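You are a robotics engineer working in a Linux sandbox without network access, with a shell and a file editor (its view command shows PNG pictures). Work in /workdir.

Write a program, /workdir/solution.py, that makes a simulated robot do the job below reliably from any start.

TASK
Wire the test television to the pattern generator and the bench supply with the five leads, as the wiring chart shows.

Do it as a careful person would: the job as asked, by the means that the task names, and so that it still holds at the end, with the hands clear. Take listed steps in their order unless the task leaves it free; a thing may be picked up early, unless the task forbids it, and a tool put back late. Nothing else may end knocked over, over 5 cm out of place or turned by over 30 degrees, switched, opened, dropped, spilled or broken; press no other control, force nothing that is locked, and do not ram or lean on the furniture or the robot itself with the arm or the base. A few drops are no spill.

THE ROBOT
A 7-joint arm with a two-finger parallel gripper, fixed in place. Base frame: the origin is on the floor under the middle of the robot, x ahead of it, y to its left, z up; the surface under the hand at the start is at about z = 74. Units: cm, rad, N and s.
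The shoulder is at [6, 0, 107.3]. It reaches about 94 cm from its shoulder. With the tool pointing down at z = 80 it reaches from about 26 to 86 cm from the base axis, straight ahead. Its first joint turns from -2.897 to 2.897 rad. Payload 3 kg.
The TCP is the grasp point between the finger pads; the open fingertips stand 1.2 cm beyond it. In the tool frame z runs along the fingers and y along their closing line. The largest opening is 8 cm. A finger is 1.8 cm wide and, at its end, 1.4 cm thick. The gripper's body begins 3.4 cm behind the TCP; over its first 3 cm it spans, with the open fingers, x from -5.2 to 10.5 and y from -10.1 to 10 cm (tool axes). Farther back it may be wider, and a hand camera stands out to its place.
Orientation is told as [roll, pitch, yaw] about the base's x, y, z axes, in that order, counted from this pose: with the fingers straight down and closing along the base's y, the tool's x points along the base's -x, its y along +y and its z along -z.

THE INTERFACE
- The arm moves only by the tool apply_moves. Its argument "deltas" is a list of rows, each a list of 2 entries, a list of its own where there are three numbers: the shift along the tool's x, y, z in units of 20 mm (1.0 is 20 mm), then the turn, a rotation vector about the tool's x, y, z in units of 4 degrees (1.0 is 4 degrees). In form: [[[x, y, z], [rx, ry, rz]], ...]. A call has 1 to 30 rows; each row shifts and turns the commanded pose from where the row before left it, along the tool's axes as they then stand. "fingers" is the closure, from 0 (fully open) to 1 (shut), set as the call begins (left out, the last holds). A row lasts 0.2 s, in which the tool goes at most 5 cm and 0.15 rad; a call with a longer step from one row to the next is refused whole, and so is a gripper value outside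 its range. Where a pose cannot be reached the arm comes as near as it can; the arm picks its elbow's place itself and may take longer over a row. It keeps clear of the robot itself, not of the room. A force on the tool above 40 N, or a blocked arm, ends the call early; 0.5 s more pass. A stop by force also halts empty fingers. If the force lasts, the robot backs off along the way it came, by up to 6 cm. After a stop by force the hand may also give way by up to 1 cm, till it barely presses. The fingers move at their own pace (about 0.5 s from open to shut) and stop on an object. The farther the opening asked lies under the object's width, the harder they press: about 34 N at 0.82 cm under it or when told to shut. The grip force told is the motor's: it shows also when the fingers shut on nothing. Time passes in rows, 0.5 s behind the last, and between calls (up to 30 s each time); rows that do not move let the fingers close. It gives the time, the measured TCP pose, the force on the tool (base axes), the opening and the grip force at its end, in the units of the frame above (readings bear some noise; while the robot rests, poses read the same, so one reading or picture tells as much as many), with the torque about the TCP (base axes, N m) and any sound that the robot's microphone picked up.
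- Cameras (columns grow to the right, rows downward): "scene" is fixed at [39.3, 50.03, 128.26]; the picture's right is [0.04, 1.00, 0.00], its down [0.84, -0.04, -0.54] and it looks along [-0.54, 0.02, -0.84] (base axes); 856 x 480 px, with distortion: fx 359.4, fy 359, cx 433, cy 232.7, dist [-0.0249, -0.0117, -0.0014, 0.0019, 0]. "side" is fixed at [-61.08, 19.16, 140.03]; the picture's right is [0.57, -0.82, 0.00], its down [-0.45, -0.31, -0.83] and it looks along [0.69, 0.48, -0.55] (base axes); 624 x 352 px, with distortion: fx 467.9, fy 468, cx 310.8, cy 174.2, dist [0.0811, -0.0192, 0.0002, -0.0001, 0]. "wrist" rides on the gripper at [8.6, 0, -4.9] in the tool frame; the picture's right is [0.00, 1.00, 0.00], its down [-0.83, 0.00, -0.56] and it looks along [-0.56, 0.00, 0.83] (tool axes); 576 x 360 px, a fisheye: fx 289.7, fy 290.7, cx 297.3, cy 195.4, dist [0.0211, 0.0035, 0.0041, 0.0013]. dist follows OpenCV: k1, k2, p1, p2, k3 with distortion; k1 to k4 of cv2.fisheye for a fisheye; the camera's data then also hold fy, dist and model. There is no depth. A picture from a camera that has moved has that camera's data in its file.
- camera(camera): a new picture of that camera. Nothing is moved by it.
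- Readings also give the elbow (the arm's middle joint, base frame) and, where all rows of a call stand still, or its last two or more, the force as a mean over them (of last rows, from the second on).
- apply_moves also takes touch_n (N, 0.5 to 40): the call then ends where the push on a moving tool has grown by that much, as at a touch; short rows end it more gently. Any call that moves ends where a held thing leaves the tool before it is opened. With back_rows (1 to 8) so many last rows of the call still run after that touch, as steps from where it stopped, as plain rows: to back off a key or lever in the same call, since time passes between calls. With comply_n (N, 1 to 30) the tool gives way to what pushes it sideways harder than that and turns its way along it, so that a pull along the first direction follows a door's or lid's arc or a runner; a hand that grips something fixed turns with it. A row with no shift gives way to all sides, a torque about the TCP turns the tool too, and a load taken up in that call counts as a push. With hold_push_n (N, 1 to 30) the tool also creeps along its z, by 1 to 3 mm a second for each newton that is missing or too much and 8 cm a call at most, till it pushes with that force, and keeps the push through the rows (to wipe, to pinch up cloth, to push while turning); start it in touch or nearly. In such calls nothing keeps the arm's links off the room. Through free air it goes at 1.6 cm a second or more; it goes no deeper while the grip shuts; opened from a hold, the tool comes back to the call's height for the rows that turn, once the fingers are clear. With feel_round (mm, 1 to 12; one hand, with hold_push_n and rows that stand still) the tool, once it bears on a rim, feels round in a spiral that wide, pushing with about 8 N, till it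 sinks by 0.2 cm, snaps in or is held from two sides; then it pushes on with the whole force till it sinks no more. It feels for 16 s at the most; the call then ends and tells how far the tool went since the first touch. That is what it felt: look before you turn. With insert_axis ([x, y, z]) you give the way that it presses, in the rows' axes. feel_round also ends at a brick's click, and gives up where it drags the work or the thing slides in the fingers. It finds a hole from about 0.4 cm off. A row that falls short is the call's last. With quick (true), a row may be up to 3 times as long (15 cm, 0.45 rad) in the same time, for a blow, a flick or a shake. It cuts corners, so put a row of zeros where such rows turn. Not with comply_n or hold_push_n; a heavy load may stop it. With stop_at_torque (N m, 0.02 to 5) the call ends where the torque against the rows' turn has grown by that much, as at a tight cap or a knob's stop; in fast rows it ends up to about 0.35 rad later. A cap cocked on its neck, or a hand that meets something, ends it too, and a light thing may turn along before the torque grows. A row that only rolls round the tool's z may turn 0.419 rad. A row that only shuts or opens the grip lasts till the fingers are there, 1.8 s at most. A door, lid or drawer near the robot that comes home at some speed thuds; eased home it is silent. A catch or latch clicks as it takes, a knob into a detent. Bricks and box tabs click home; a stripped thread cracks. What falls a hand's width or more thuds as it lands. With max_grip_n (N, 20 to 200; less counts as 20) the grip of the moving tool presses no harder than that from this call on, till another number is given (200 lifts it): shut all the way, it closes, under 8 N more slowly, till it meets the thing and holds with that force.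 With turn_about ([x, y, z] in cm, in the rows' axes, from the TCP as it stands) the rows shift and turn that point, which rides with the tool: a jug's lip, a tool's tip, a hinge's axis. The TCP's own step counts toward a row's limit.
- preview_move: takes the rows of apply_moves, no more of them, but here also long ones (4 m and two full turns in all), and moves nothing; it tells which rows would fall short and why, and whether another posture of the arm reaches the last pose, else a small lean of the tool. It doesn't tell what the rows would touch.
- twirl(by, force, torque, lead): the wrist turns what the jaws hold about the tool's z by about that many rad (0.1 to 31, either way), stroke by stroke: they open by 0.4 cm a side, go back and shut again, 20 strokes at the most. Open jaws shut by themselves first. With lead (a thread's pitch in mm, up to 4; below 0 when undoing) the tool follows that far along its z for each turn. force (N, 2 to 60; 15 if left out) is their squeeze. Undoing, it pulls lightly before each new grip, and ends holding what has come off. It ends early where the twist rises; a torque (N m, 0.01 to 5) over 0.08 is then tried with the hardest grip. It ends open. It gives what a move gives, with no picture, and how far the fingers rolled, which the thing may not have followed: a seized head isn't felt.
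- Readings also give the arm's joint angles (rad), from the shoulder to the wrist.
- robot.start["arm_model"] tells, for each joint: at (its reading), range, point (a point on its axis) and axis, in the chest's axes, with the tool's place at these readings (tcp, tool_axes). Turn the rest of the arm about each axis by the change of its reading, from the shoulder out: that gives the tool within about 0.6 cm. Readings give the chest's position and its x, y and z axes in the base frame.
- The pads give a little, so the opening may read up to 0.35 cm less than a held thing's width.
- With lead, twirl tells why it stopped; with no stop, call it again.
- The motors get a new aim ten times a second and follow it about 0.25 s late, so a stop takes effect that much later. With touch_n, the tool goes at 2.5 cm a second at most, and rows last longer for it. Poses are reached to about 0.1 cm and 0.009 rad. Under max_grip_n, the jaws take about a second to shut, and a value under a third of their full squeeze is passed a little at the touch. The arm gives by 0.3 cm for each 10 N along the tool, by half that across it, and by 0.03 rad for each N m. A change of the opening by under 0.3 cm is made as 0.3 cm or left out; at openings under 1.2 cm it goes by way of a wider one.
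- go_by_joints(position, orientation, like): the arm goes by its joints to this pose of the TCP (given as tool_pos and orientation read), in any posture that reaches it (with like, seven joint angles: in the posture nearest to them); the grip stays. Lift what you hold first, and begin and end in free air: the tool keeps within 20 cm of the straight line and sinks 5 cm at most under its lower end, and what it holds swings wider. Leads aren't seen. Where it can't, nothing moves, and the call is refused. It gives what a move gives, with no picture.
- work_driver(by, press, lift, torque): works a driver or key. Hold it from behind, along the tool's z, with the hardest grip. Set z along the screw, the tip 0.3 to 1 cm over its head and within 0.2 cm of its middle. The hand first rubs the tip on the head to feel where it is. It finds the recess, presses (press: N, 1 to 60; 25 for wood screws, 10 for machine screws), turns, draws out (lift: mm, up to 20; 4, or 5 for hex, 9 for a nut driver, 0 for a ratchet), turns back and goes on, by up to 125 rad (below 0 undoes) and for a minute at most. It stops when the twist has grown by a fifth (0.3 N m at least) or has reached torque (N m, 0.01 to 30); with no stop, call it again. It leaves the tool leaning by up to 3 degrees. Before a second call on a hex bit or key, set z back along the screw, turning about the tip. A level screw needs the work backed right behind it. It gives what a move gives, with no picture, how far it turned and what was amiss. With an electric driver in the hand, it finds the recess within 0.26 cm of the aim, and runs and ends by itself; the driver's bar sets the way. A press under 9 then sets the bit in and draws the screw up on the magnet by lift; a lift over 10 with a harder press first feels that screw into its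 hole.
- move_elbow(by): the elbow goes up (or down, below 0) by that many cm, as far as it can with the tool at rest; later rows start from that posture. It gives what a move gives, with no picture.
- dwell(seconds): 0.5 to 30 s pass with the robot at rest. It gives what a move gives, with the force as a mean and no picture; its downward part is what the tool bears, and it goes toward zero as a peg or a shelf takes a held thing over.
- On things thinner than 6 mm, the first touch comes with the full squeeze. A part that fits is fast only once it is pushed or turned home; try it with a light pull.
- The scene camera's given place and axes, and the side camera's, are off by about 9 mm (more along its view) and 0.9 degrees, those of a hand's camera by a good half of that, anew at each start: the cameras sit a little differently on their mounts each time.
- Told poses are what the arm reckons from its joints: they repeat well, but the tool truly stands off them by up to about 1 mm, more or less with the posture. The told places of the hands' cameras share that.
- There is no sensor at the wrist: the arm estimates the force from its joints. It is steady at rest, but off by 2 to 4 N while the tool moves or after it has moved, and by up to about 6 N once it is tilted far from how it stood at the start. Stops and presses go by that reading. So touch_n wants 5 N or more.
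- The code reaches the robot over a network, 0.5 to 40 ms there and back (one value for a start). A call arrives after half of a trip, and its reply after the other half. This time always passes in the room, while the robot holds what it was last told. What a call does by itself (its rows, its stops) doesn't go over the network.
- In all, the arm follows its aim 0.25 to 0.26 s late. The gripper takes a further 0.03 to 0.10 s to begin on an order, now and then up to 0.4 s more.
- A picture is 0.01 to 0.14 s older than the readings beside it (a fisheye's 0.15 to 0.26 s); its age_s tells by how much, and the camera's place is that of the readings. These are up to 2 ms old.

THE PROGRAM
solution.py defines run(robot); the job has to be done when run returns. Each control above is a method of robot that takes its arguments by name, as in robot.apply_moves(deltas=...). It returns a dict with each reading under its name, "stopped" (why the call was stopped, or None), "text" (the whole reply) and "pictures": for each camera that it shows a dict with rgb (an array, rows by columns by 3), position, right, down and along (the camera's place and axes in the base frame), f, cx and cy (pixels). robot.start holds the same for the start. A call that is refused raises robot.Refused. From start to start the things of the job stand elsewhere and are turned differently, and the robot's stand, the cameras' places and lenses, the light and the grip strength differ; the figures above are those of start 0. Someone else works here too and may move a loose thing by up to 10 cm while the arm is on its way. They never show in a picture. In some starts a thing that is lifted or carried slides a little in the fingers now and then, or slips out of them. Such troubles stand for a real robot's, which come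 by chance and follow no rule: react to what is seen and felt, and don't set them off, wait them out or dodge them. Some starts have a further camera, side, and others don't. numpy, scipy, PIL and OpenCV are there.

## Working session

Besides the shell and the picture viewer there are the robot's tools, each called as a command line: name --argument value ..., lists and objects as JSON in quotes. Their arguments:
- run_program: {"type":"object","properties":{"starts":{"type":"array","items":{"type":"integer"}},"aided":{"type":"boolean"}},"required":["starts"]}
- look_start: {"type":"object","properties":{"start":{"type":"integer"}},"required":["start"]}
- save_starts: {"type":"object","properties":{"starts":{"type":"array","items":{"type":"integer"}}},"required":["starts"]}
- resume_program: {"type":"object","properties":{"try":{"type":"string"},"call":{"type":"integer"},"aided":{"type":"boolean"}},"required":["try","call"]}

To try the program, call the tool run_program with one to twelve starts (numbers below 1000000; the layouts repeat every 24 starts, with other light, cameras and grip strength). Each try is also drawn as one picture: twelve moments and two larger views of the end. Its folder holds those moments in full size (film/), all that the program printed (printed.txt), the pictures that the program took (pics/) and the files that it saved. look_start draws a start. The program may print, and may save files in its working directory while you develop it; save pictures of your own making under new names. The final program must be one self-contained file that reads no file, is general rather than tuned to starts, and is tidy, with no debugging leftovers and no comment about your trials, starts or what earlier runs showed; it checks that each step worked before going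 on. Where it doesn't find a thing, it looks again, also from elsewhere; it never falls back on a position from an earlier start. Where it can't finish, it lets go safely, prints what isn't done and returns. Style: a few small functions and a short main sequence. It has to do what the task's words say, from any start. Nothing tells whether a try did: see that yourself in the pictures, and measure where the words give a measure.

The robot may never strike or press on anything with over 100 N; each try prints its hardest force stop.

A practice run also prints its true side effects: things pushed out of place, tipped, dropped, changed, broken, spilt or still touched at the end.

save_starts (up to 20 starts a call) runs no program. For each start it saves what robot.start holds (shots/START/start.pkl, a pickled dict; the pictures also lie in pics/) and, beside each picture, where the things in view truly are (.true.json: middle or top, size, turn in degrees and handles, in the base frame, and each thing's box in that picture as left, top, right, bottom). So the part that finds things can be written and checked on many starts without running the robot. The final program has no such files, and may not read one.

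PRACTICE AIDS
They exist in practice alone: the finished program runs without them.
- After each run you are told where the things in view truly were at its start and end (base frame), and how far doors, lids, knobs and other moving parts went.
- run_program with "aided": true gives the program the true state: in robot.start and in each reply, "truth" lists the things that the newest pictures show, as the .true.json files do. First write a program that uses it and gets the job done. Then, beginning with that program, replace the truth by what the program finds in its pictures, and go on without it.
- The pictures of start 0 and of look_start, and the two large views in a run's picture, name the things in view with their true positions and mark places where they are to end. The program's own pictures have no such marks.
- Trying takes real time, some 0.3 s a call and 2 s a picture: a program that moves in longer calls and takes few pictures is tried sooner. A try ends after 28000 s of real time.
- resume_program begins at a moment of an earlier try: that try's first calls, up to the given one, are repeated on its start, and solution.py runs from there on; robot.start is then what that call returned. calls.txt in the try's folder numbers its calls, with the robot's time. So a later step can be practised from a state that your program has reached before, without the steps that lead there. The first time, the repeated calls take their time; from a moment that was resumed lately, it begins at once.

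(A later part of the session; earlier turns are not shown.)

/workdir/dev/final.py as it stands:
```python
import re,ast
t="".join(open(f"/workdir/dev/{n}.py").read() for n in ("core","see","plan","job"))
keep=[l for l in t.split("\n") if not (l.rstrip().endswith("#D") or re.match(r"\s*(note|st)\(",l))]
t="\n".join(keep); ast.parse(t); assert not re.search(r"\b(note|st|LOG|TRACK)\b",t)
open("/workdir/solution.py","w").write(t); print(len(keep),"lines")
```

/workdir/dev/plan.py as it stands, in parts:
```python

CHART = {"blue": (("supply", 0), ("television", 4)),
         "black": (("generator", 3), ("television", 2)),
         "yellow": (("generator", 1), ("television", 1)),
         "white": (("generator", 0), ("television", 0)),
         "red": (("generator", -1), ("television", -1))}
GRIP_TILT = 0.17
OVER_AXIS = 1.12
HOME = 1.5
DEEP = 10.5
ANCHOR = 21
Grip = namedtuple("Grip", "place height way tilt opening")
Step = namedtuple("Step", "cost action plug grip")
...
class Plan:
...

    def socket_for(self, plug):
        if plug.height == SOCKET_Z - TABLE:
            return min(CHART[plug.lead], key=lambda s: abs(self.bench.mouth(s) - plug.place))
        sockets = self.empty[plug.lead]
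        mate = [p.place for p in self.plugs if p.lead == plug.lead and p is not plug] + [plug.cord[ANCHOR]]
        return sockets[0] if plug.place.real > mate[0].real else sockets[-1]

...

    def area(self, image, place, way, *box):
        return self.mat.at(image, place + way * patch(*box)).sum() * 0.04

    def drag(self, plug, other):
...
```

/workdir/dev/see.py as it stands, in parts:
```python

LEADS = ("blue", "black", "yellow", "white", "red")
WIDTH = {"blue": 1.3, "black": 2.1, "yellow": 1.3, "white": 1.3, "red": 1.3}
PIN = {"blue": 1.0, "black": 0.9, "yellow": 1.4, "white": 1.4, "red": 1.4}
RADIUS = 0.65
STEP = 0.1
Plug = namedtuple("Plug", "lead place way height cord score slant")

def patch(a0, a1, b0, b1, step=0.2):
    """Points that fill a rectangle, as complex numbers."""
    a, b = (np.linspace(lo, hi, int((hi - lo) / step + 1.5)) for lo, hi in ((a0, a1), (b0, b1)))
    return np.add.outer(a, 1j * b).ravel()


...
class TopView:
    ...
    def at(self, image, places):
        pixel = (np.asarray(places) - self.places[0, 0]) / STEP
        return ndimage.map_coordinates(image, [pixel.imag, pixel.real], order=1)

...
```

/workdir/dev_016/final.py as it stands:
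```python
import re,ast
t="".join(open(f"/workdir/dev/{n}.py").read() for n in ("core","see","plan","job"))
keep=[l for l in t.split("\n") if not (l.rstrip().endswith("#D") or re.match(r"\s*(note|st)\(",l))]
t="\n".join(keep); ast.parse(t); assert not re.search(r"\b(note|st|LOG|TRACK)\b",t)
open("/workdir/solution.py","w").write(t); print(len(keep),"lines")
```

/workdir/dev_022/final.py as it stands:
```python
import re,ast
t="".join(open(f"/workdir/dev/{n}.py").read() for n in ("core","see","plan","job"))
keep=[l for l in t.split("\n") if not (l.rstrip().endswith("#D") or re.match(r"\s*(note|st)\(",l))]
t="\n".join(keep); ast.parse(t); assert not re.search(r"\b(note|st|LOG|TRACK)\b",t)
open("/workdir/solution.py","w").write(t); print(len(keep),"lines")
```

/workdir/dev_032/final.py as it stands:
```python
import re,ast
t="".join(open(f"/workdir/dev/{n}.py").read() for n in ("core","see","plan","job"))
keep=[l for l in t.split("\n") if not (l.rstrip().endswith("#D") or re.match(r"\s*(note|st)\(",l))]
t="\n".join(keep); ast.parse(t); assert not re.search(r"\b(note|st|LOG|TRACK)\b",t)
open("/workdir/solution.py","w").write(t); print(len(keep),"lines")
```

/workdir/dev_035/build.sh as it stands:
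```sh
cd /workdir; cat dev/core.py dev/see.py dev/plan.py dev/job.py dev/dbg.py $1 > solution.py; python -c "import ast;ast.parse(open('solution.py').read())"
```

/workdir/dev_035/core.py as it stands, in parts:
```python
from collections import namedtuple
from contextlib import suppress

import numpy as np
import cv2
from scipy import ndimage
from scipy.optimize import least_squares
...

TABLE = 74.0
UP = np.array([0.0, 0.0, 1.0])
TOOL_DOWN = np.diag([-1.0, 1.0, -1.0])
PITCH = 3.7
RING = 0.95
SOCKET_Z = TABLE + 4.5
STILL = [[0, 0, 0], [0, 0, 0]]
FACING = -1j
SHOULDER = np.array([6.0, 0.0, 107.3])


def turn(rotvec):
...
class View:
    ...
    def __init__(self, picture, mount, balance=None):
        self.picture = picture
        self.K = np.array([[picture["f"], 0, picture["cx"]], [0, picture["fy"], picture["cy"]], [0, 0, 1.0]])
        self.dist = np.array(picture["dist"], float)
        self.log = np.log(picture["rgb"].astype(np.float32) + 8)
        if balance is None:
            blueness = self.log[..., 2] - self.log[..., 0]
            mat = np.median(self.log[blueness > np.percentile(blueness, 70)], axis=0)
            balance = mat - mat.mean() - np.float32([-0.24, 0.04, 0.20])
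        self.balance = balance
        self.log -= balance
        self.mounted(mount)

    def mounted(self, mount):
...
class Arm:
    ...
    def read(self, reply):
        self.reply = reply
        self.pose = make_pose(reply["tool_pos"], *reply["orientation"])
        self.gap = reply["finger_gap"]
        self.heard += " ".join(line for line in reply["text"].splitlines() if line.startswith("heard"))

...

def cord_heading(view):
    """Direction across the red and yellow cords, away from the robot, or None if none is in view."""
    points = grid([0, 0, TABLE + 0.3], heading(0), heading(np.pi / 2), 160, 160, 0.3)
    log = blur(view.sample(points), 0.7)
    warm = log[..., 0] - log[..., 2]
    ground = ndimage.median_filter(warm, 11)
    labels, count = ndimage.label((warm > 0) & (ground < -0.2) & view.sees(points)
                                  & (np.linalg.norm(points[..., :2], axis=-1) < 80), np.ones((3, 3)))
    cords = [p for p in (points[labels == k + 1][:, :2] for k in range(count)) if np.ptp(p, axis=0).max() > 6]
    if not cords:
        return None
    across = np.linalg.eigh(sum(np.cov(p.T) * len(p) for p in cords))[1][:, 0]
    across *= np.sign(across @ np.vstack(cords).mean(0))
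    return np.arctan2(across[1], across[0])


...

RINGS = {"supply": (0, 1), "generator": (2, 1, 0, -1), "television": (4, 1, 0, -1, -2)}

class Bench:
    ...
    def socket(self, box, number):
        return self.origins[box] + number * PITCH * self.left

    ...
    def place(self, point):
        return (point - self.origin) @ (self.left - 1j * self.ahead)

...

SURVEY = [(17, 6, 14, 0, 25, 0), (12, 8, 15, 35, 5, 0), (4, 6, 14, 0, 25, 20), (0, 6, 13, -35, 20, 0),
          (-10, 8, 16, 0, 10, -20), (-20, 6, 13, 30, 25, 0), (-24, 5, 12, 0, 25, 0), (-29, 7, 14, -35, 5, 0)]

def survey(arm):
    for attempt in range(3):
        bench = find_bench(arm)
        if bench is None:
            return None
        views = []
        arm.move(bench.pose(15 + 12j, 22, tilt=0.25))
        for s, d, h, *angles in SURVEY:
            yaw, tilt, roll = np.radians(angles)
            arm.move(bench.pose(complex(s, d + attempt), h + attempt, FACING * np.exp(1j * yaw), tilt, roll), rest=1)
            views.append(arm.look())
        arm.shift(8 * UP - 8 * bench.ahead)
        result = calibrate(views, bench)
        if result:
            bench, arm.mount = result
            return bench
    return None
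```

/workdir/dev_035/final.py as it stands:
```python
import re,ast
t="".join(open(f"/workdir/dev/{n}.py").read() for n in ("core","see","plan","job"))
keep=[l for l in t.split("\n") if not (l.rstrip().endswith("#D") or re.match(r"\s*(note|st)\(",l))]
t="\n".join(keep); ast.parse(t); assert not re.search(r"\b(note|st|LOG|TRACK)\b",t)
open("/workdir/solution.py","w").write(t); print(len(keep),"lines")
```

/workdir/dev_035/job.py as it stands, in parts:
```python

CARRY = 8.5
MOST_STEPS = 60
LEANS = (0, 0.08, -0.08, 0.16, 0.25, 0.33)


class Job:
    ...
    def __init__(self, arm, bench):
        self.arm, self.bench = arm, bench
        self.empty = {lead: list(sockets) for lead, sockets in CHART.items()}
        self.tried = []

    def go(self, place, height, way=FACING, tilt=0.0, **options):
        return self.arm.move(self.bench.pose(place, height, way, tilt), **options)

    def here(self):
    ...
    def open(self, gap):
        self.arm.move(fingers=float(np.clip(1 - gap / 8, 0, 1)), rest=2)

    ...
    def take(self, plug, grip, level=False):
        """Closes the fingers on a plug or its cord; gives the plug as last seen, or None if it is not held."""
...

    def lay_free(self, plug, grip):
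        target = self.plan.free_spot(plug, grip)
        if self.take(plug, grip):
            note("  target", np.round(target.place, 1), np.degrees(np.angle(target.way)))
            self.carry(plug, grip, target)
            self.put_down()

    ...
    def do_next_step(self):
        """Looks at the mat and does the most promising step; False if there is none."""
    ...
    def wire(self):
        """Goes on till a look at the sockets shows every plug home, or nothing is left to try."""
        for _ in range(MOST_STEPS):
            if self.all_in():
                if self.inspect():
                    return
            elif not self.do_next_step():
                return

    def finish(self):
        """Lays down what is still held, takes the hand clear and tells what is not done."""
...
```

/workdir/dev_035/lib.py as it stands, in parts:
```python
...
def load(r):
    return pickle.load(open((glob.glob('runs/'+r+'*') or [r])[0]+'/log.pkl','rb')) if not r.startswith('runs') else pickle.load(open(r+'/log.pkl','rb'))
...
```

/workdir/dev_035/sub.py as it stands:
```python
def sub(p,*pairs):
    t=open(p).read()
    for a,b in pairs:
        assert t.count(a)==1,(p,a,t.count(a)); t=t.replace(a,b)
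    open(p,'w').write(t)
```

resume_program --try "036_start133" --call 293

```text
start 133: the program ran to its end; ended at 791 s after 118 calls; force stops 1, the hardest at 40 N; side effects: none; picture: runs/037_start133/film.png
truly, at the start (base frame, cm): blue power lead middle [50.3, 41.7, 74.3]; blue power plug middle [31.9, 59.4, 74.6], turned 46.0 degrees; blue power plug middle [68.7, 24.2, 74.6], turned -134.0 degrees; black digital lead middle [52.9, 47.0, 74.3]; black digital plug middle [33.7, 63.7, 74.6], turned 49.0 degrees; black digital plug middle [72.1, 30.3, 74.6], turned -131.0 degrees; yellow video lead middle [37.3, 39.9, 74.3]; yellow video plug middle [17.4, 56.2, 74.6], turned 51.0 degrees; yellow video plug middle [57.0, 23.5, 74.6], turned -131.0 degrees; white audio lead middle [63.1, 45.0, 74.3]; white audio plug middle [44.5, 62.7, 74.6], turned 47.0 degrees; white audio plug middle [81.9, 27.4, 74.6], turned -133.0 degrees; red audio lead middle [45.4, 37.5, 74.3]; red audio plug middle [28.0, 56.4, 74.6], turned 43.0 degrees; red audio plug middle [63.0, 18.7, 74.6], turned -138.0 degrees
truly, at the end (base frame, cm): blue power lead middle [44.2, 49.2, 75.9]; blue power plug middle [40.5, 67.9, 78.4], turned -45.0 degrees; blue power plug middle [62.3, 46.2, 78.5], turned -45.0 degrees; black digital lead middle [49.4, 43.8, 75.9]; black digital plug middle [45.8, 62.6, 78.5], turned -45.0 degrees; black digital plug middle [67.5, 40.9, 78.5], turned -45.0 degrees; yellow video lead middle [51.9, 40.2, 76.0]; yellow video plug middle [51.2, 57.6, 78.5], turned -45.0 degrees; yellow video plug middle [70.3, 38.5, 78.5], turned -45.0 degrees; white audio lead middle [55.3, 39.8, 75.7]; white audio plug middle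 [53.8, 54.9, 78.5], turned 135.0 degrees; white audio plug middle [72.9, 35.8, 78.5], turned -45.0 degrees; red audio lead middle [57.2, 35.1, 76.1]; red audio plug middle [56.4, 52.3, 78.5], turned -45.0 degrees; red audio plug middle [75.5, 33.2, 78.5], turned -45.0 degrees
steps 4
```

```bash
cd /workdir && cut -c1-170 runs/037_start133/notes.txt | grep -v likeness; grep -n -i "force" runs/037_start133/calls.txt | head; grep -n -i "force" runs/036_start133/calls.txt | head; grep -n "above\|40 N" runs/036_start133/notes.txt | head
```

```text
t 536.7 blu(22,19)0.99 bla(15,14)0.98 yel(17,25)0.99 whi(1,29)0.81 {'white'}
  options plug-yel17:1.0 plug-whi1:2.5 plug-bla15:5.4 lay_-bla15:8.8 plug-blu22:16.8 lay_-whi1:45.2 lay_-yel17:45.6 lay_-blu22:46.0
2 PLUG_IN yellow (17.2+25.1j) grip (-0.3-0j) 1.62 0.17 2.2
  close (0.17-0.09j) -0.1 0.99
  down (16.9+25.1j) 1.84 F [1 2 3] gap 2.18 
  shut (16.9+25.1j) 1.84 F [1 2 3] gap 1.15 
  carried (3.7+8.8j) 8.67 F [-1  1  0] gap 1.15 
  settle [-0.01 -0.06  0.15]
  pre (3.7+3.6j) 5.67 F [-2  1  0] gap 1.15 
  feel (3.9+2j) 5.68 F [-2  1 -1] gap 1.15 row 5: it sank and bears again, or is held from two sides;  heard: snap
  short (0.2+0.21j)
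t 572.4 blu(22,19)0.99 bla(15,14)0.99 whi(1,29)0.81 {'white'}
  options plug-whi1:2.5 lay_-whi1:4.2 lay_-blu22:4.6 plug-bla15:12.6 lay_-bla15:15.9 plug-blu22:16.5
6 PLUG_IN white (1.1+28.9j) grip (-0.3+0j) 1.62 0.17 3.55
  close (0.02-0.2j) 1.03 0.74
  down (1.4+28.7j) 1.57 F [-2  1  1] gap 3.55 
  shut (1.5+28.6j) 1.56 F [-2  1  2] gap 1.2 
  carried (0.1+8.9j) 8.47 F [-1 -2  1] gap 1.2 
  pre (0.1+3.8j) 5.43 F [-1 -2  0] gap 1.2 
  feel (0.1+2.8j) 5.95 F [-5 -6  2] gap 1.2 row 5: it sank and bears again, or is held from two sides; 
  short (0.05+0.87j)
  rock 0.08
  feel (0.2+2.9j) 5.81 F [-4 -4  2] gap 1.2 row 5: it sank and bears again, or is held from two sides; 
  short (0.2+0.91j)
  rock -0.08
  feel (0.1+2.7j) 6.36 F [-2  1 -2] gap 1.2 row 5: it sank and bears again, or is held from two sides; 
  short (0.1+0.69j)
  more (0.1+2.6j) 6.39 F [-6 -3  4] gap 1.2 row 10: F changed by as much as was ask
  short (0.11+0.67j)
  rock 0.16
  feel (0.2+2.9j) 5.64 F [-4 -4  4] gap 1.2 row 5: it sank and bears again, or is held from two sides; 
  short (0.22+0.91j)
  rock 0.25
  feel (0.2+2.7j) 5.24 F [-10  -7  -2] gap 1.2 
  short (0.17+0.69j)
  more (0.2+2.6j) 5.22 F [-2 -3  2] gap 1.2 row 10: F passed its limit at 40 N (the
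  short (0.15+0.59j)
  rock 0.33
  feel (0.1+2j) 5.08 F [-2 -2  1] gap 1.2 row 5: it sank and bears again, or is held from two sides;  heard: snap
  short (0.14+0.02j)
t 689.8 blu(22,19)0.99 bla(15,14)0.98 
  options plug-bla15:5.3 lay_-bla15:8.6 plug-blu22:16.2 lay_-blu22:45.4
10 PLUG_IN black (15+13.6j) grip (-0.3-0j) 1.77 0.17 3.0
  close (0.02-0.24j) 0.23 0.96
  down (14.7+13.6j) 1.8 F [0 1 2] gap 3.0 
  shut (14.7+13.6j) 1.79 F [0 0 5] gap 2.02 
  carried (11.1+8.8j) 8.47 F [ 1 -1  0] gap 2.02 
  pre (11.1+3.2j) 5.62 F [1 0 3] gap 2.02 
  feel (11.3+2j) 5.64 F [-1 -3  3] gap 2.02 row 5: it sank and bears again, or is held from two sides;  heard: snap
  short (0.18+0.18j)
  resync [-0.18  0.06  0.07]
t 724.4 blu(22,19)0.99 
  options plug-blu22:1.1 lay_-blu22:45.3
14 PLUG_IN blue (22.1+18.7j) grip (-0.3+0j) 1.62 0.17 2.2
  close (0.07-0.22j) -0.49 0.98
  down (21.8+18.5j) 1.63 F [0 1 2] gap 2.18 
  shut (21.8+18.5j) 1.63 F [0 1 2] gap 1.15 
  carried (18.6+8.6j) 8.54 F [ 0 -1  0] gap 1.18 
  pre (18.6+3.1j) 5.52 F [ 0 -1  1] gap 1.15 
  feel (18.8+2.5j) 5.42 F [-6 -1 -4] gap 1.15 
  short (0.14+0.75j)
  rock 0.08
  feel (18.7+2.1j) 5.39 F [-3 -2  1] gap 1.15 row 5: it sank and bears again, or is held from two sides;  heard: snap
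  short (0.1+0.35j)
  inspected True
```

```bash
cd /workdir && rm -rf dev_037 && cp -r dev dev_037 && python dev/final.py && awk 'length>125{print NR": "length}' solution.py | wc -l && awk 'length>130{print NR": "$0}' solution.py; python -m pyflakes solution.py 2>&1 | head
```

```text
1095 lines
10
464:             tail = self.at(self.colours[lead] + 0.3 * self.hidden[lead], middle - np.outer(ways, patch(1.2, 3.6, -0.2, 0.2))).mean(1)
694:                 landing = 1.5 * min(3, self.area(tall, plug.place, 1, -3, 3, 0, stroke + 3.5)) + 0.8 * (plug.place.imag + stroke < 11)
763:             return step._replace(cost=step.cost + by + {"plug_in": 2.5, "rake": 0.7 * count, "lay_free": 7 * count}[step.action] * count)
python3.13: No module named pyflakes
```

```bash
cd /workdir && cat > /tmp/ed.py <<'EOF'
exec(open('dev/sub.py').read())
sub('dev/core.py',
('''from collections import namedtuple
from contextlib import suppress

import numpy as np
import cv2
''','''"""Wires the test television to the pattern generator and the bench supply.

The hand camera first finds the sockets. Then each round looks at the mat, weighs what can be done and does one step:
it rakes a plug away from the boxes, lays it in a free place, or plugs it in. A last look checks every socket.
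Lengths are in cm and angles in rad.
"""
from collections import namedtuple
from contextlib import suppress

import cv2
import numpy as np
'''),
('''TABLE = 74.0
UP = np.array([0.0, 0.0, 1.0])
TOOL_DOWN = np.diag([-1.0, 1.0, -1.0])
PITCH = 3.7
RING = 0.95
SOCKET_Z = TABLE + 4.5
STILL = [[0, 0, 0], [0, 0, 0]]
FACING = -1j
SHOULDER = np.array([6.0, 0.0, 107.3])

''','''# The wiring chart: each lead's two sockets, as a box and a count of sockets to the left of that box's reference one
# (12 V on the supply, the white audio socket on the generator and on the television).
CHART = {"blue": (("supply", 0), ("television", 4)),
         "black": (("generator", 3), ("television", 2)),
         "yellow": (("generator", 1), ("television", 1)),
         "white": (("generator", 0), ("television", 0)),
         "red": (("generator", -1), ("television", -1))}

TABLE = 74.0
SOCKET_Z = TABLE + 4.5
PITCH = 3.7  # from one socket to the next
RING = 0.95  # radius of a socket's coloured ring
FACING = -1j  # the direction towards the panels
UP = np.array([0.0, 0.0, 1.0])
SHOULDER = np.array([6.0, 0.0, 107.3])
TOOL_DOWN = np.diag([-1.0, 1.0, -1.0])
STILL = [[0, 0, 0], [0, 0, 0]]


# ---------------------------------------------------------------- The arm and its camera
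'''),
('''        self.balance = balance
        self.log -= balance
''','''        self.balance = balance
        self.log -= balance
        self.fingertips = np.inf  # the row below which the fingers are in the picture
'''),
('''def cord_heading(view):''','''# ---------------------------------------------------------------- Finding the sockets

def cord_heading(view):'''),
('''RINGS = {"supply"''','''# The sockets of each box whose rings stand out from the panel.
RINGS = {"supply"'''),
('''SURVEY = [''','''# Where the hand looks at the rings from: along, in front of and above the panels, then yaw, tilt and roll in degrees.
SURVEY = ['''),
('''def survey(arm):
''','''def survey(arm):
    """The bench, measured from close by, or None if it was not found."""
'''))
sub('dev/see.py',
('''LEADS = ("blue", "black", "yellow", "white", "red")
WIDTH = {"blue": 1.3, "black": 2.1, "yellow": 1.3, "white": 1.3, "red": 1.3}
PIN = {"blue": 1.0, "black": 0.9, "yellow": 1.4, "white": 1.4, "red": 1.4}
RADIUS = 0.65
STEP = 0.1
''','''# ---------------------------------------------------------------- Finding the plugs

LEADS = tuple(CHART)
WIDTH = {"blue": 1.3, "black": 2.1, "yellow": 1.3, "white": 1.3, "red": 1.3}  # of a plug's body
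PIN = {"blue": 1.0, "black": 0.9, "yellow": 1.4, "white": 1.4, "red": 1.4}  # length of what goes into the socket
RADIUS = 0.65  # height of a lying plug's axis
STEP = 0.1  # size of a top view's pixel
'''),
('''            tail = self.at(self.colours[lead] + 0.3 * self.hidden[lead], middle - np.outer(ways, patch(1.2, 3.6, -0.2, 0.2))).mean(1)
''','''            behind = middle - np.outer(ways, patch(1.2, 3.6, -0.2, 0.2))
            tail = self.at(self.colours[lead] + 0.3 * self.hidden[lead], behind).mean(1)
'''))
sub('dev/plan.py',
('''CHART = {"blue": (("supply", 0), ("television", 4)),
         "black": (("generator", 3), ("television", 2)),
         "yellow": (("generator", 1), ("television", 1)),
         "white": (("generator", 0), ("television", 0)),
         "red": (("generator", -1), ("television", -1))}
GRIP_TILT = 0.17
OVER_AXIS = 1.12
HOME = 1.5
DEEP = 10.5
ANCHOR = 21
''','''# ---------------------------------------------------------------- Choosing the next step

GRIP_TILT = 0.17  # keeps the hand clear of the boxes' upper edges
OVER_AXIS = 1.12  # from a plug's axis up to the grasp point
HOME = 1.5  # from the panel to the middle of a plug that is in
DEEP = 10.5  # nearer to the panels than this, the hand has little room
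ANCHOR = 21  # how far along its cord a moved plug leaves the cord at rest
'''),
('''                landing = 1.5 * min(3, self.area(tall, plug.place, 1, -3, 3, 0, stroke + 3.5)) + 0.8 * (plug.place.imag + stroke < 11)
''','''                landing = 1.5 * min(3, self.area(tall, plug.place, 1, -3, 3, 0, stroke + 3.5))
                landing += 0.8 * (plug.place.imag + stroke < 11)
'''),
('''            return step._replace(cost=step.cost + by + {"plug_in": 2.5, "rake": 0.7 * count, "lay_free": 7 * count}[step.action] * count)
''','''            each = {"plug_in": 2.5, "rake": 0.7 * count, "lay_free": 7 * count}[step.action]
            return step._replace(cost=step.cost + by + each * count)
'''),
('''    def socket_for(self, plug):
''','''    def socket_for(self, plug):
        """The socket that a plug sits in, or the empty one on its side of the lead."""
'''),
('''    def area(self, image, place, way, *box):
''','''    def area(self, image, place, way, *box):
        """How many square cm of a map are set within a rectangle about a place."""
'''))
sub('dev/job.py',
('''CARRY = 8.5
MOST_STEPS = 60
LEANS = (0, 0.08, -0.08, 0.16, 0.25, 0.33)
''','''# ---------------------------------------------------------------- Doing the steps

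CARRY = 8.5  # height at which plugs are carried
MOST_STEPS = 60
LEANS = (0, 0.08, -0.08, 0.16, 0.25, 0.33)  # extra tilts of the hand for a plug that binds in its socket
'''),
('''        self.tried = []

''','''        self.tried = []
        self.plan = None
        self.held = 0.0  # the opening when the fingers last shut

'''),
('''    def lay_free(self, plug, grip):
''','''    def lay_free(self, plug, grip):
        """Moves a plug to a place where it is out of the way and easy to take."""
'''),
('''            elif not self.do_next_step():
                return
''','''            elif not self.do_next_step():
                return
        print("Not done: the steps ran out before every plug was seen to be home.")
'''))
EOF
python /tmp/ed.py && python dev/final.py && python - <<'EOF'
import ast,re
src=open('/workdir/solution.py').read(); t=ast.parse(src)
names=[n.name for n in ast.walk(t) if isinstance(n,(ast.FunctionDef,ast.ClassDef))]+[x.id for n in t.body if isinstance(n,ast.Assign) for x in n.targets if isinstance(x,ast.Name)]
print('unused',[n for n in names if len(re.findall(r'\b'+n+r'\b',src))<2])
print('longest funcs',sorted(((n.end_lineno-n.lineno+1,n.name) for n in ast.walk(t) if isinstance(n,ast.FunctionDef)),reverse=True)[:6])
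for f in ast.walk(t):
    if isinstance(f,ast.FunctionDef):
        st={n.id for n in ast.walk(f) if isinstance(n,ast.Name) and isinstance(n.ctx,ast.Store)}|{a.arg for a in f.args.args}
        ld={n.id for n in ast.walk(f) if isinstance(n,ast.Name) and isinstance(n.ctx,ast.Load)}
        if st-ld-{'_','self'}: print(f.name,st-ld-{'_'})
print(max(map(len,src.split('\n'))))
EOF
sed -n 1,45p solution.py; grep -n "^# ---" -B3 -A2 solution.py | head -50; sh dev/build.sh
```

```text
1127 lines
unused ['run']
longest funcs [(29, 'calibrate'), (28, 'free_spot'), (24, 'measure_ring'), (23, 'choose'), (20, 'fit'), (18, 'survey')]
rake {'plug'}
130
"""Wires the test television to the pattern generator and the bench supply.

The hand camera first finds the sockets. Then each round looks at the mat, weighs what can be done and does one step:
it rakes a plug away from the boxes, lays it in a free place, or plugs it in. A last look checks every socket.
Lengths are in cm and angles in rad.
"""
from collections import namedtuple
from contextlib import suppress

import cv2
import numpy as np
from scipy import ndimage
from scipy.optimize import least_squares
from scipy.spatial.transform import Rotation

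# The wiring chart: each lead's two sockets, as a box and a count of sockets to the left of that box's reference one
# (12 V on the supply, the white audio socket on the generator and on the television).
CHART = {"blue": (("supply", 0), ("television", 4)),
         "black": (("generator", 3), ("television", 2)),
         "yellow": (("generator", 1), ("television", 1)),
         "white": (("generator", 0), ("television", 0)),
         "red": (("generator", -1), ("television", -1))}

TABLE = 74.0
SOCKET_Z = TABLE + 4.5
PITCH = 3.7  # from one socket to the next
RING = 0.95  # radius of a socket's coloured ring
FACING = -1j  # the direction towards the panels
UP = np.array([0.0, 0.0, 1.0])
SHOULDER = np.array([6.0, 0.0, 107.3])
TOOL_DOWN = np.diag([-1.0, 1.0, -1.0])
STILL = [[0, 0, 0], [0, 0, 0]]


# ---------------------------------------------------------------- The arm and its camera

def turn(rotvec):
    return Rotation.from_rotvec(rotvec).as_matrix()


def heading(yaw):
    return np.array([np.cos(yaw), np.sin(yaw), 0.0])


def unit(z):
32-STILL = [[0, 0, 0], [0, 0, 0]]
33-
34-
35:# ---------------------------------------------------------------- The arm and its camera
36-
37-def turn(rotvec):
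--
189-        return view
190-
191-
192:# ---------------------------------------------------------------- Finding the sockets
193-
194-def cord_heading(view):
--
357-    return None
358-
359-
360:# ---------------------------------------------------------------- Finding the plugs
361-
362-LEADS = tuple(CHART)
--
545-    return x[1] + {"black": 0.25, "white": -0.08}.get(lead, 0) if likeness(colour, model(x)) > 0.6 else None
546-
547-
548:# ---------------------------------------------------------------- Choosing the next step
549-
550-GRIP_TILT = 0.17  # keeps the hand clear of the boxes' upper edges
--
835-        return grip._replace(place=complex(np.clip(grip.place.real, -30, 18), 22))
836-
837-
838:# ---------------------------------------------------------------- Doing the steps
839-
840-CARRY = 8.5  # height at which plugs are carried
```

```bash
cd /workdir && python - <<'EOF'
import pickle,glob,numpy as np,json
P=[];Z=[]
for f in glob.glob('shots/*/start.pkl'):
    s=pickle.load(open(f,'rb')); P.append(s['chest position'])
for f in glob.glob('shots/*/**/*.true.json',recursive=True):
    t=json.load(open(f)); t=t if isinstance(t,list) else t.get('things',[])
    Z+=[x['centre'][2] for x in t if x['name'].endswith('plug')]
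print(len(P),np.min(P,0),np.max(P,0),len(Z),min(Z) if Z else None,max(Z) if Z else None)
EOF
```

```text
24 [-2.0000e-02 -2.0000e-02  1.0729e+02] [2.0000e-02 2.0000e-02 1.0732e+02] 720 74.6 75.3
```

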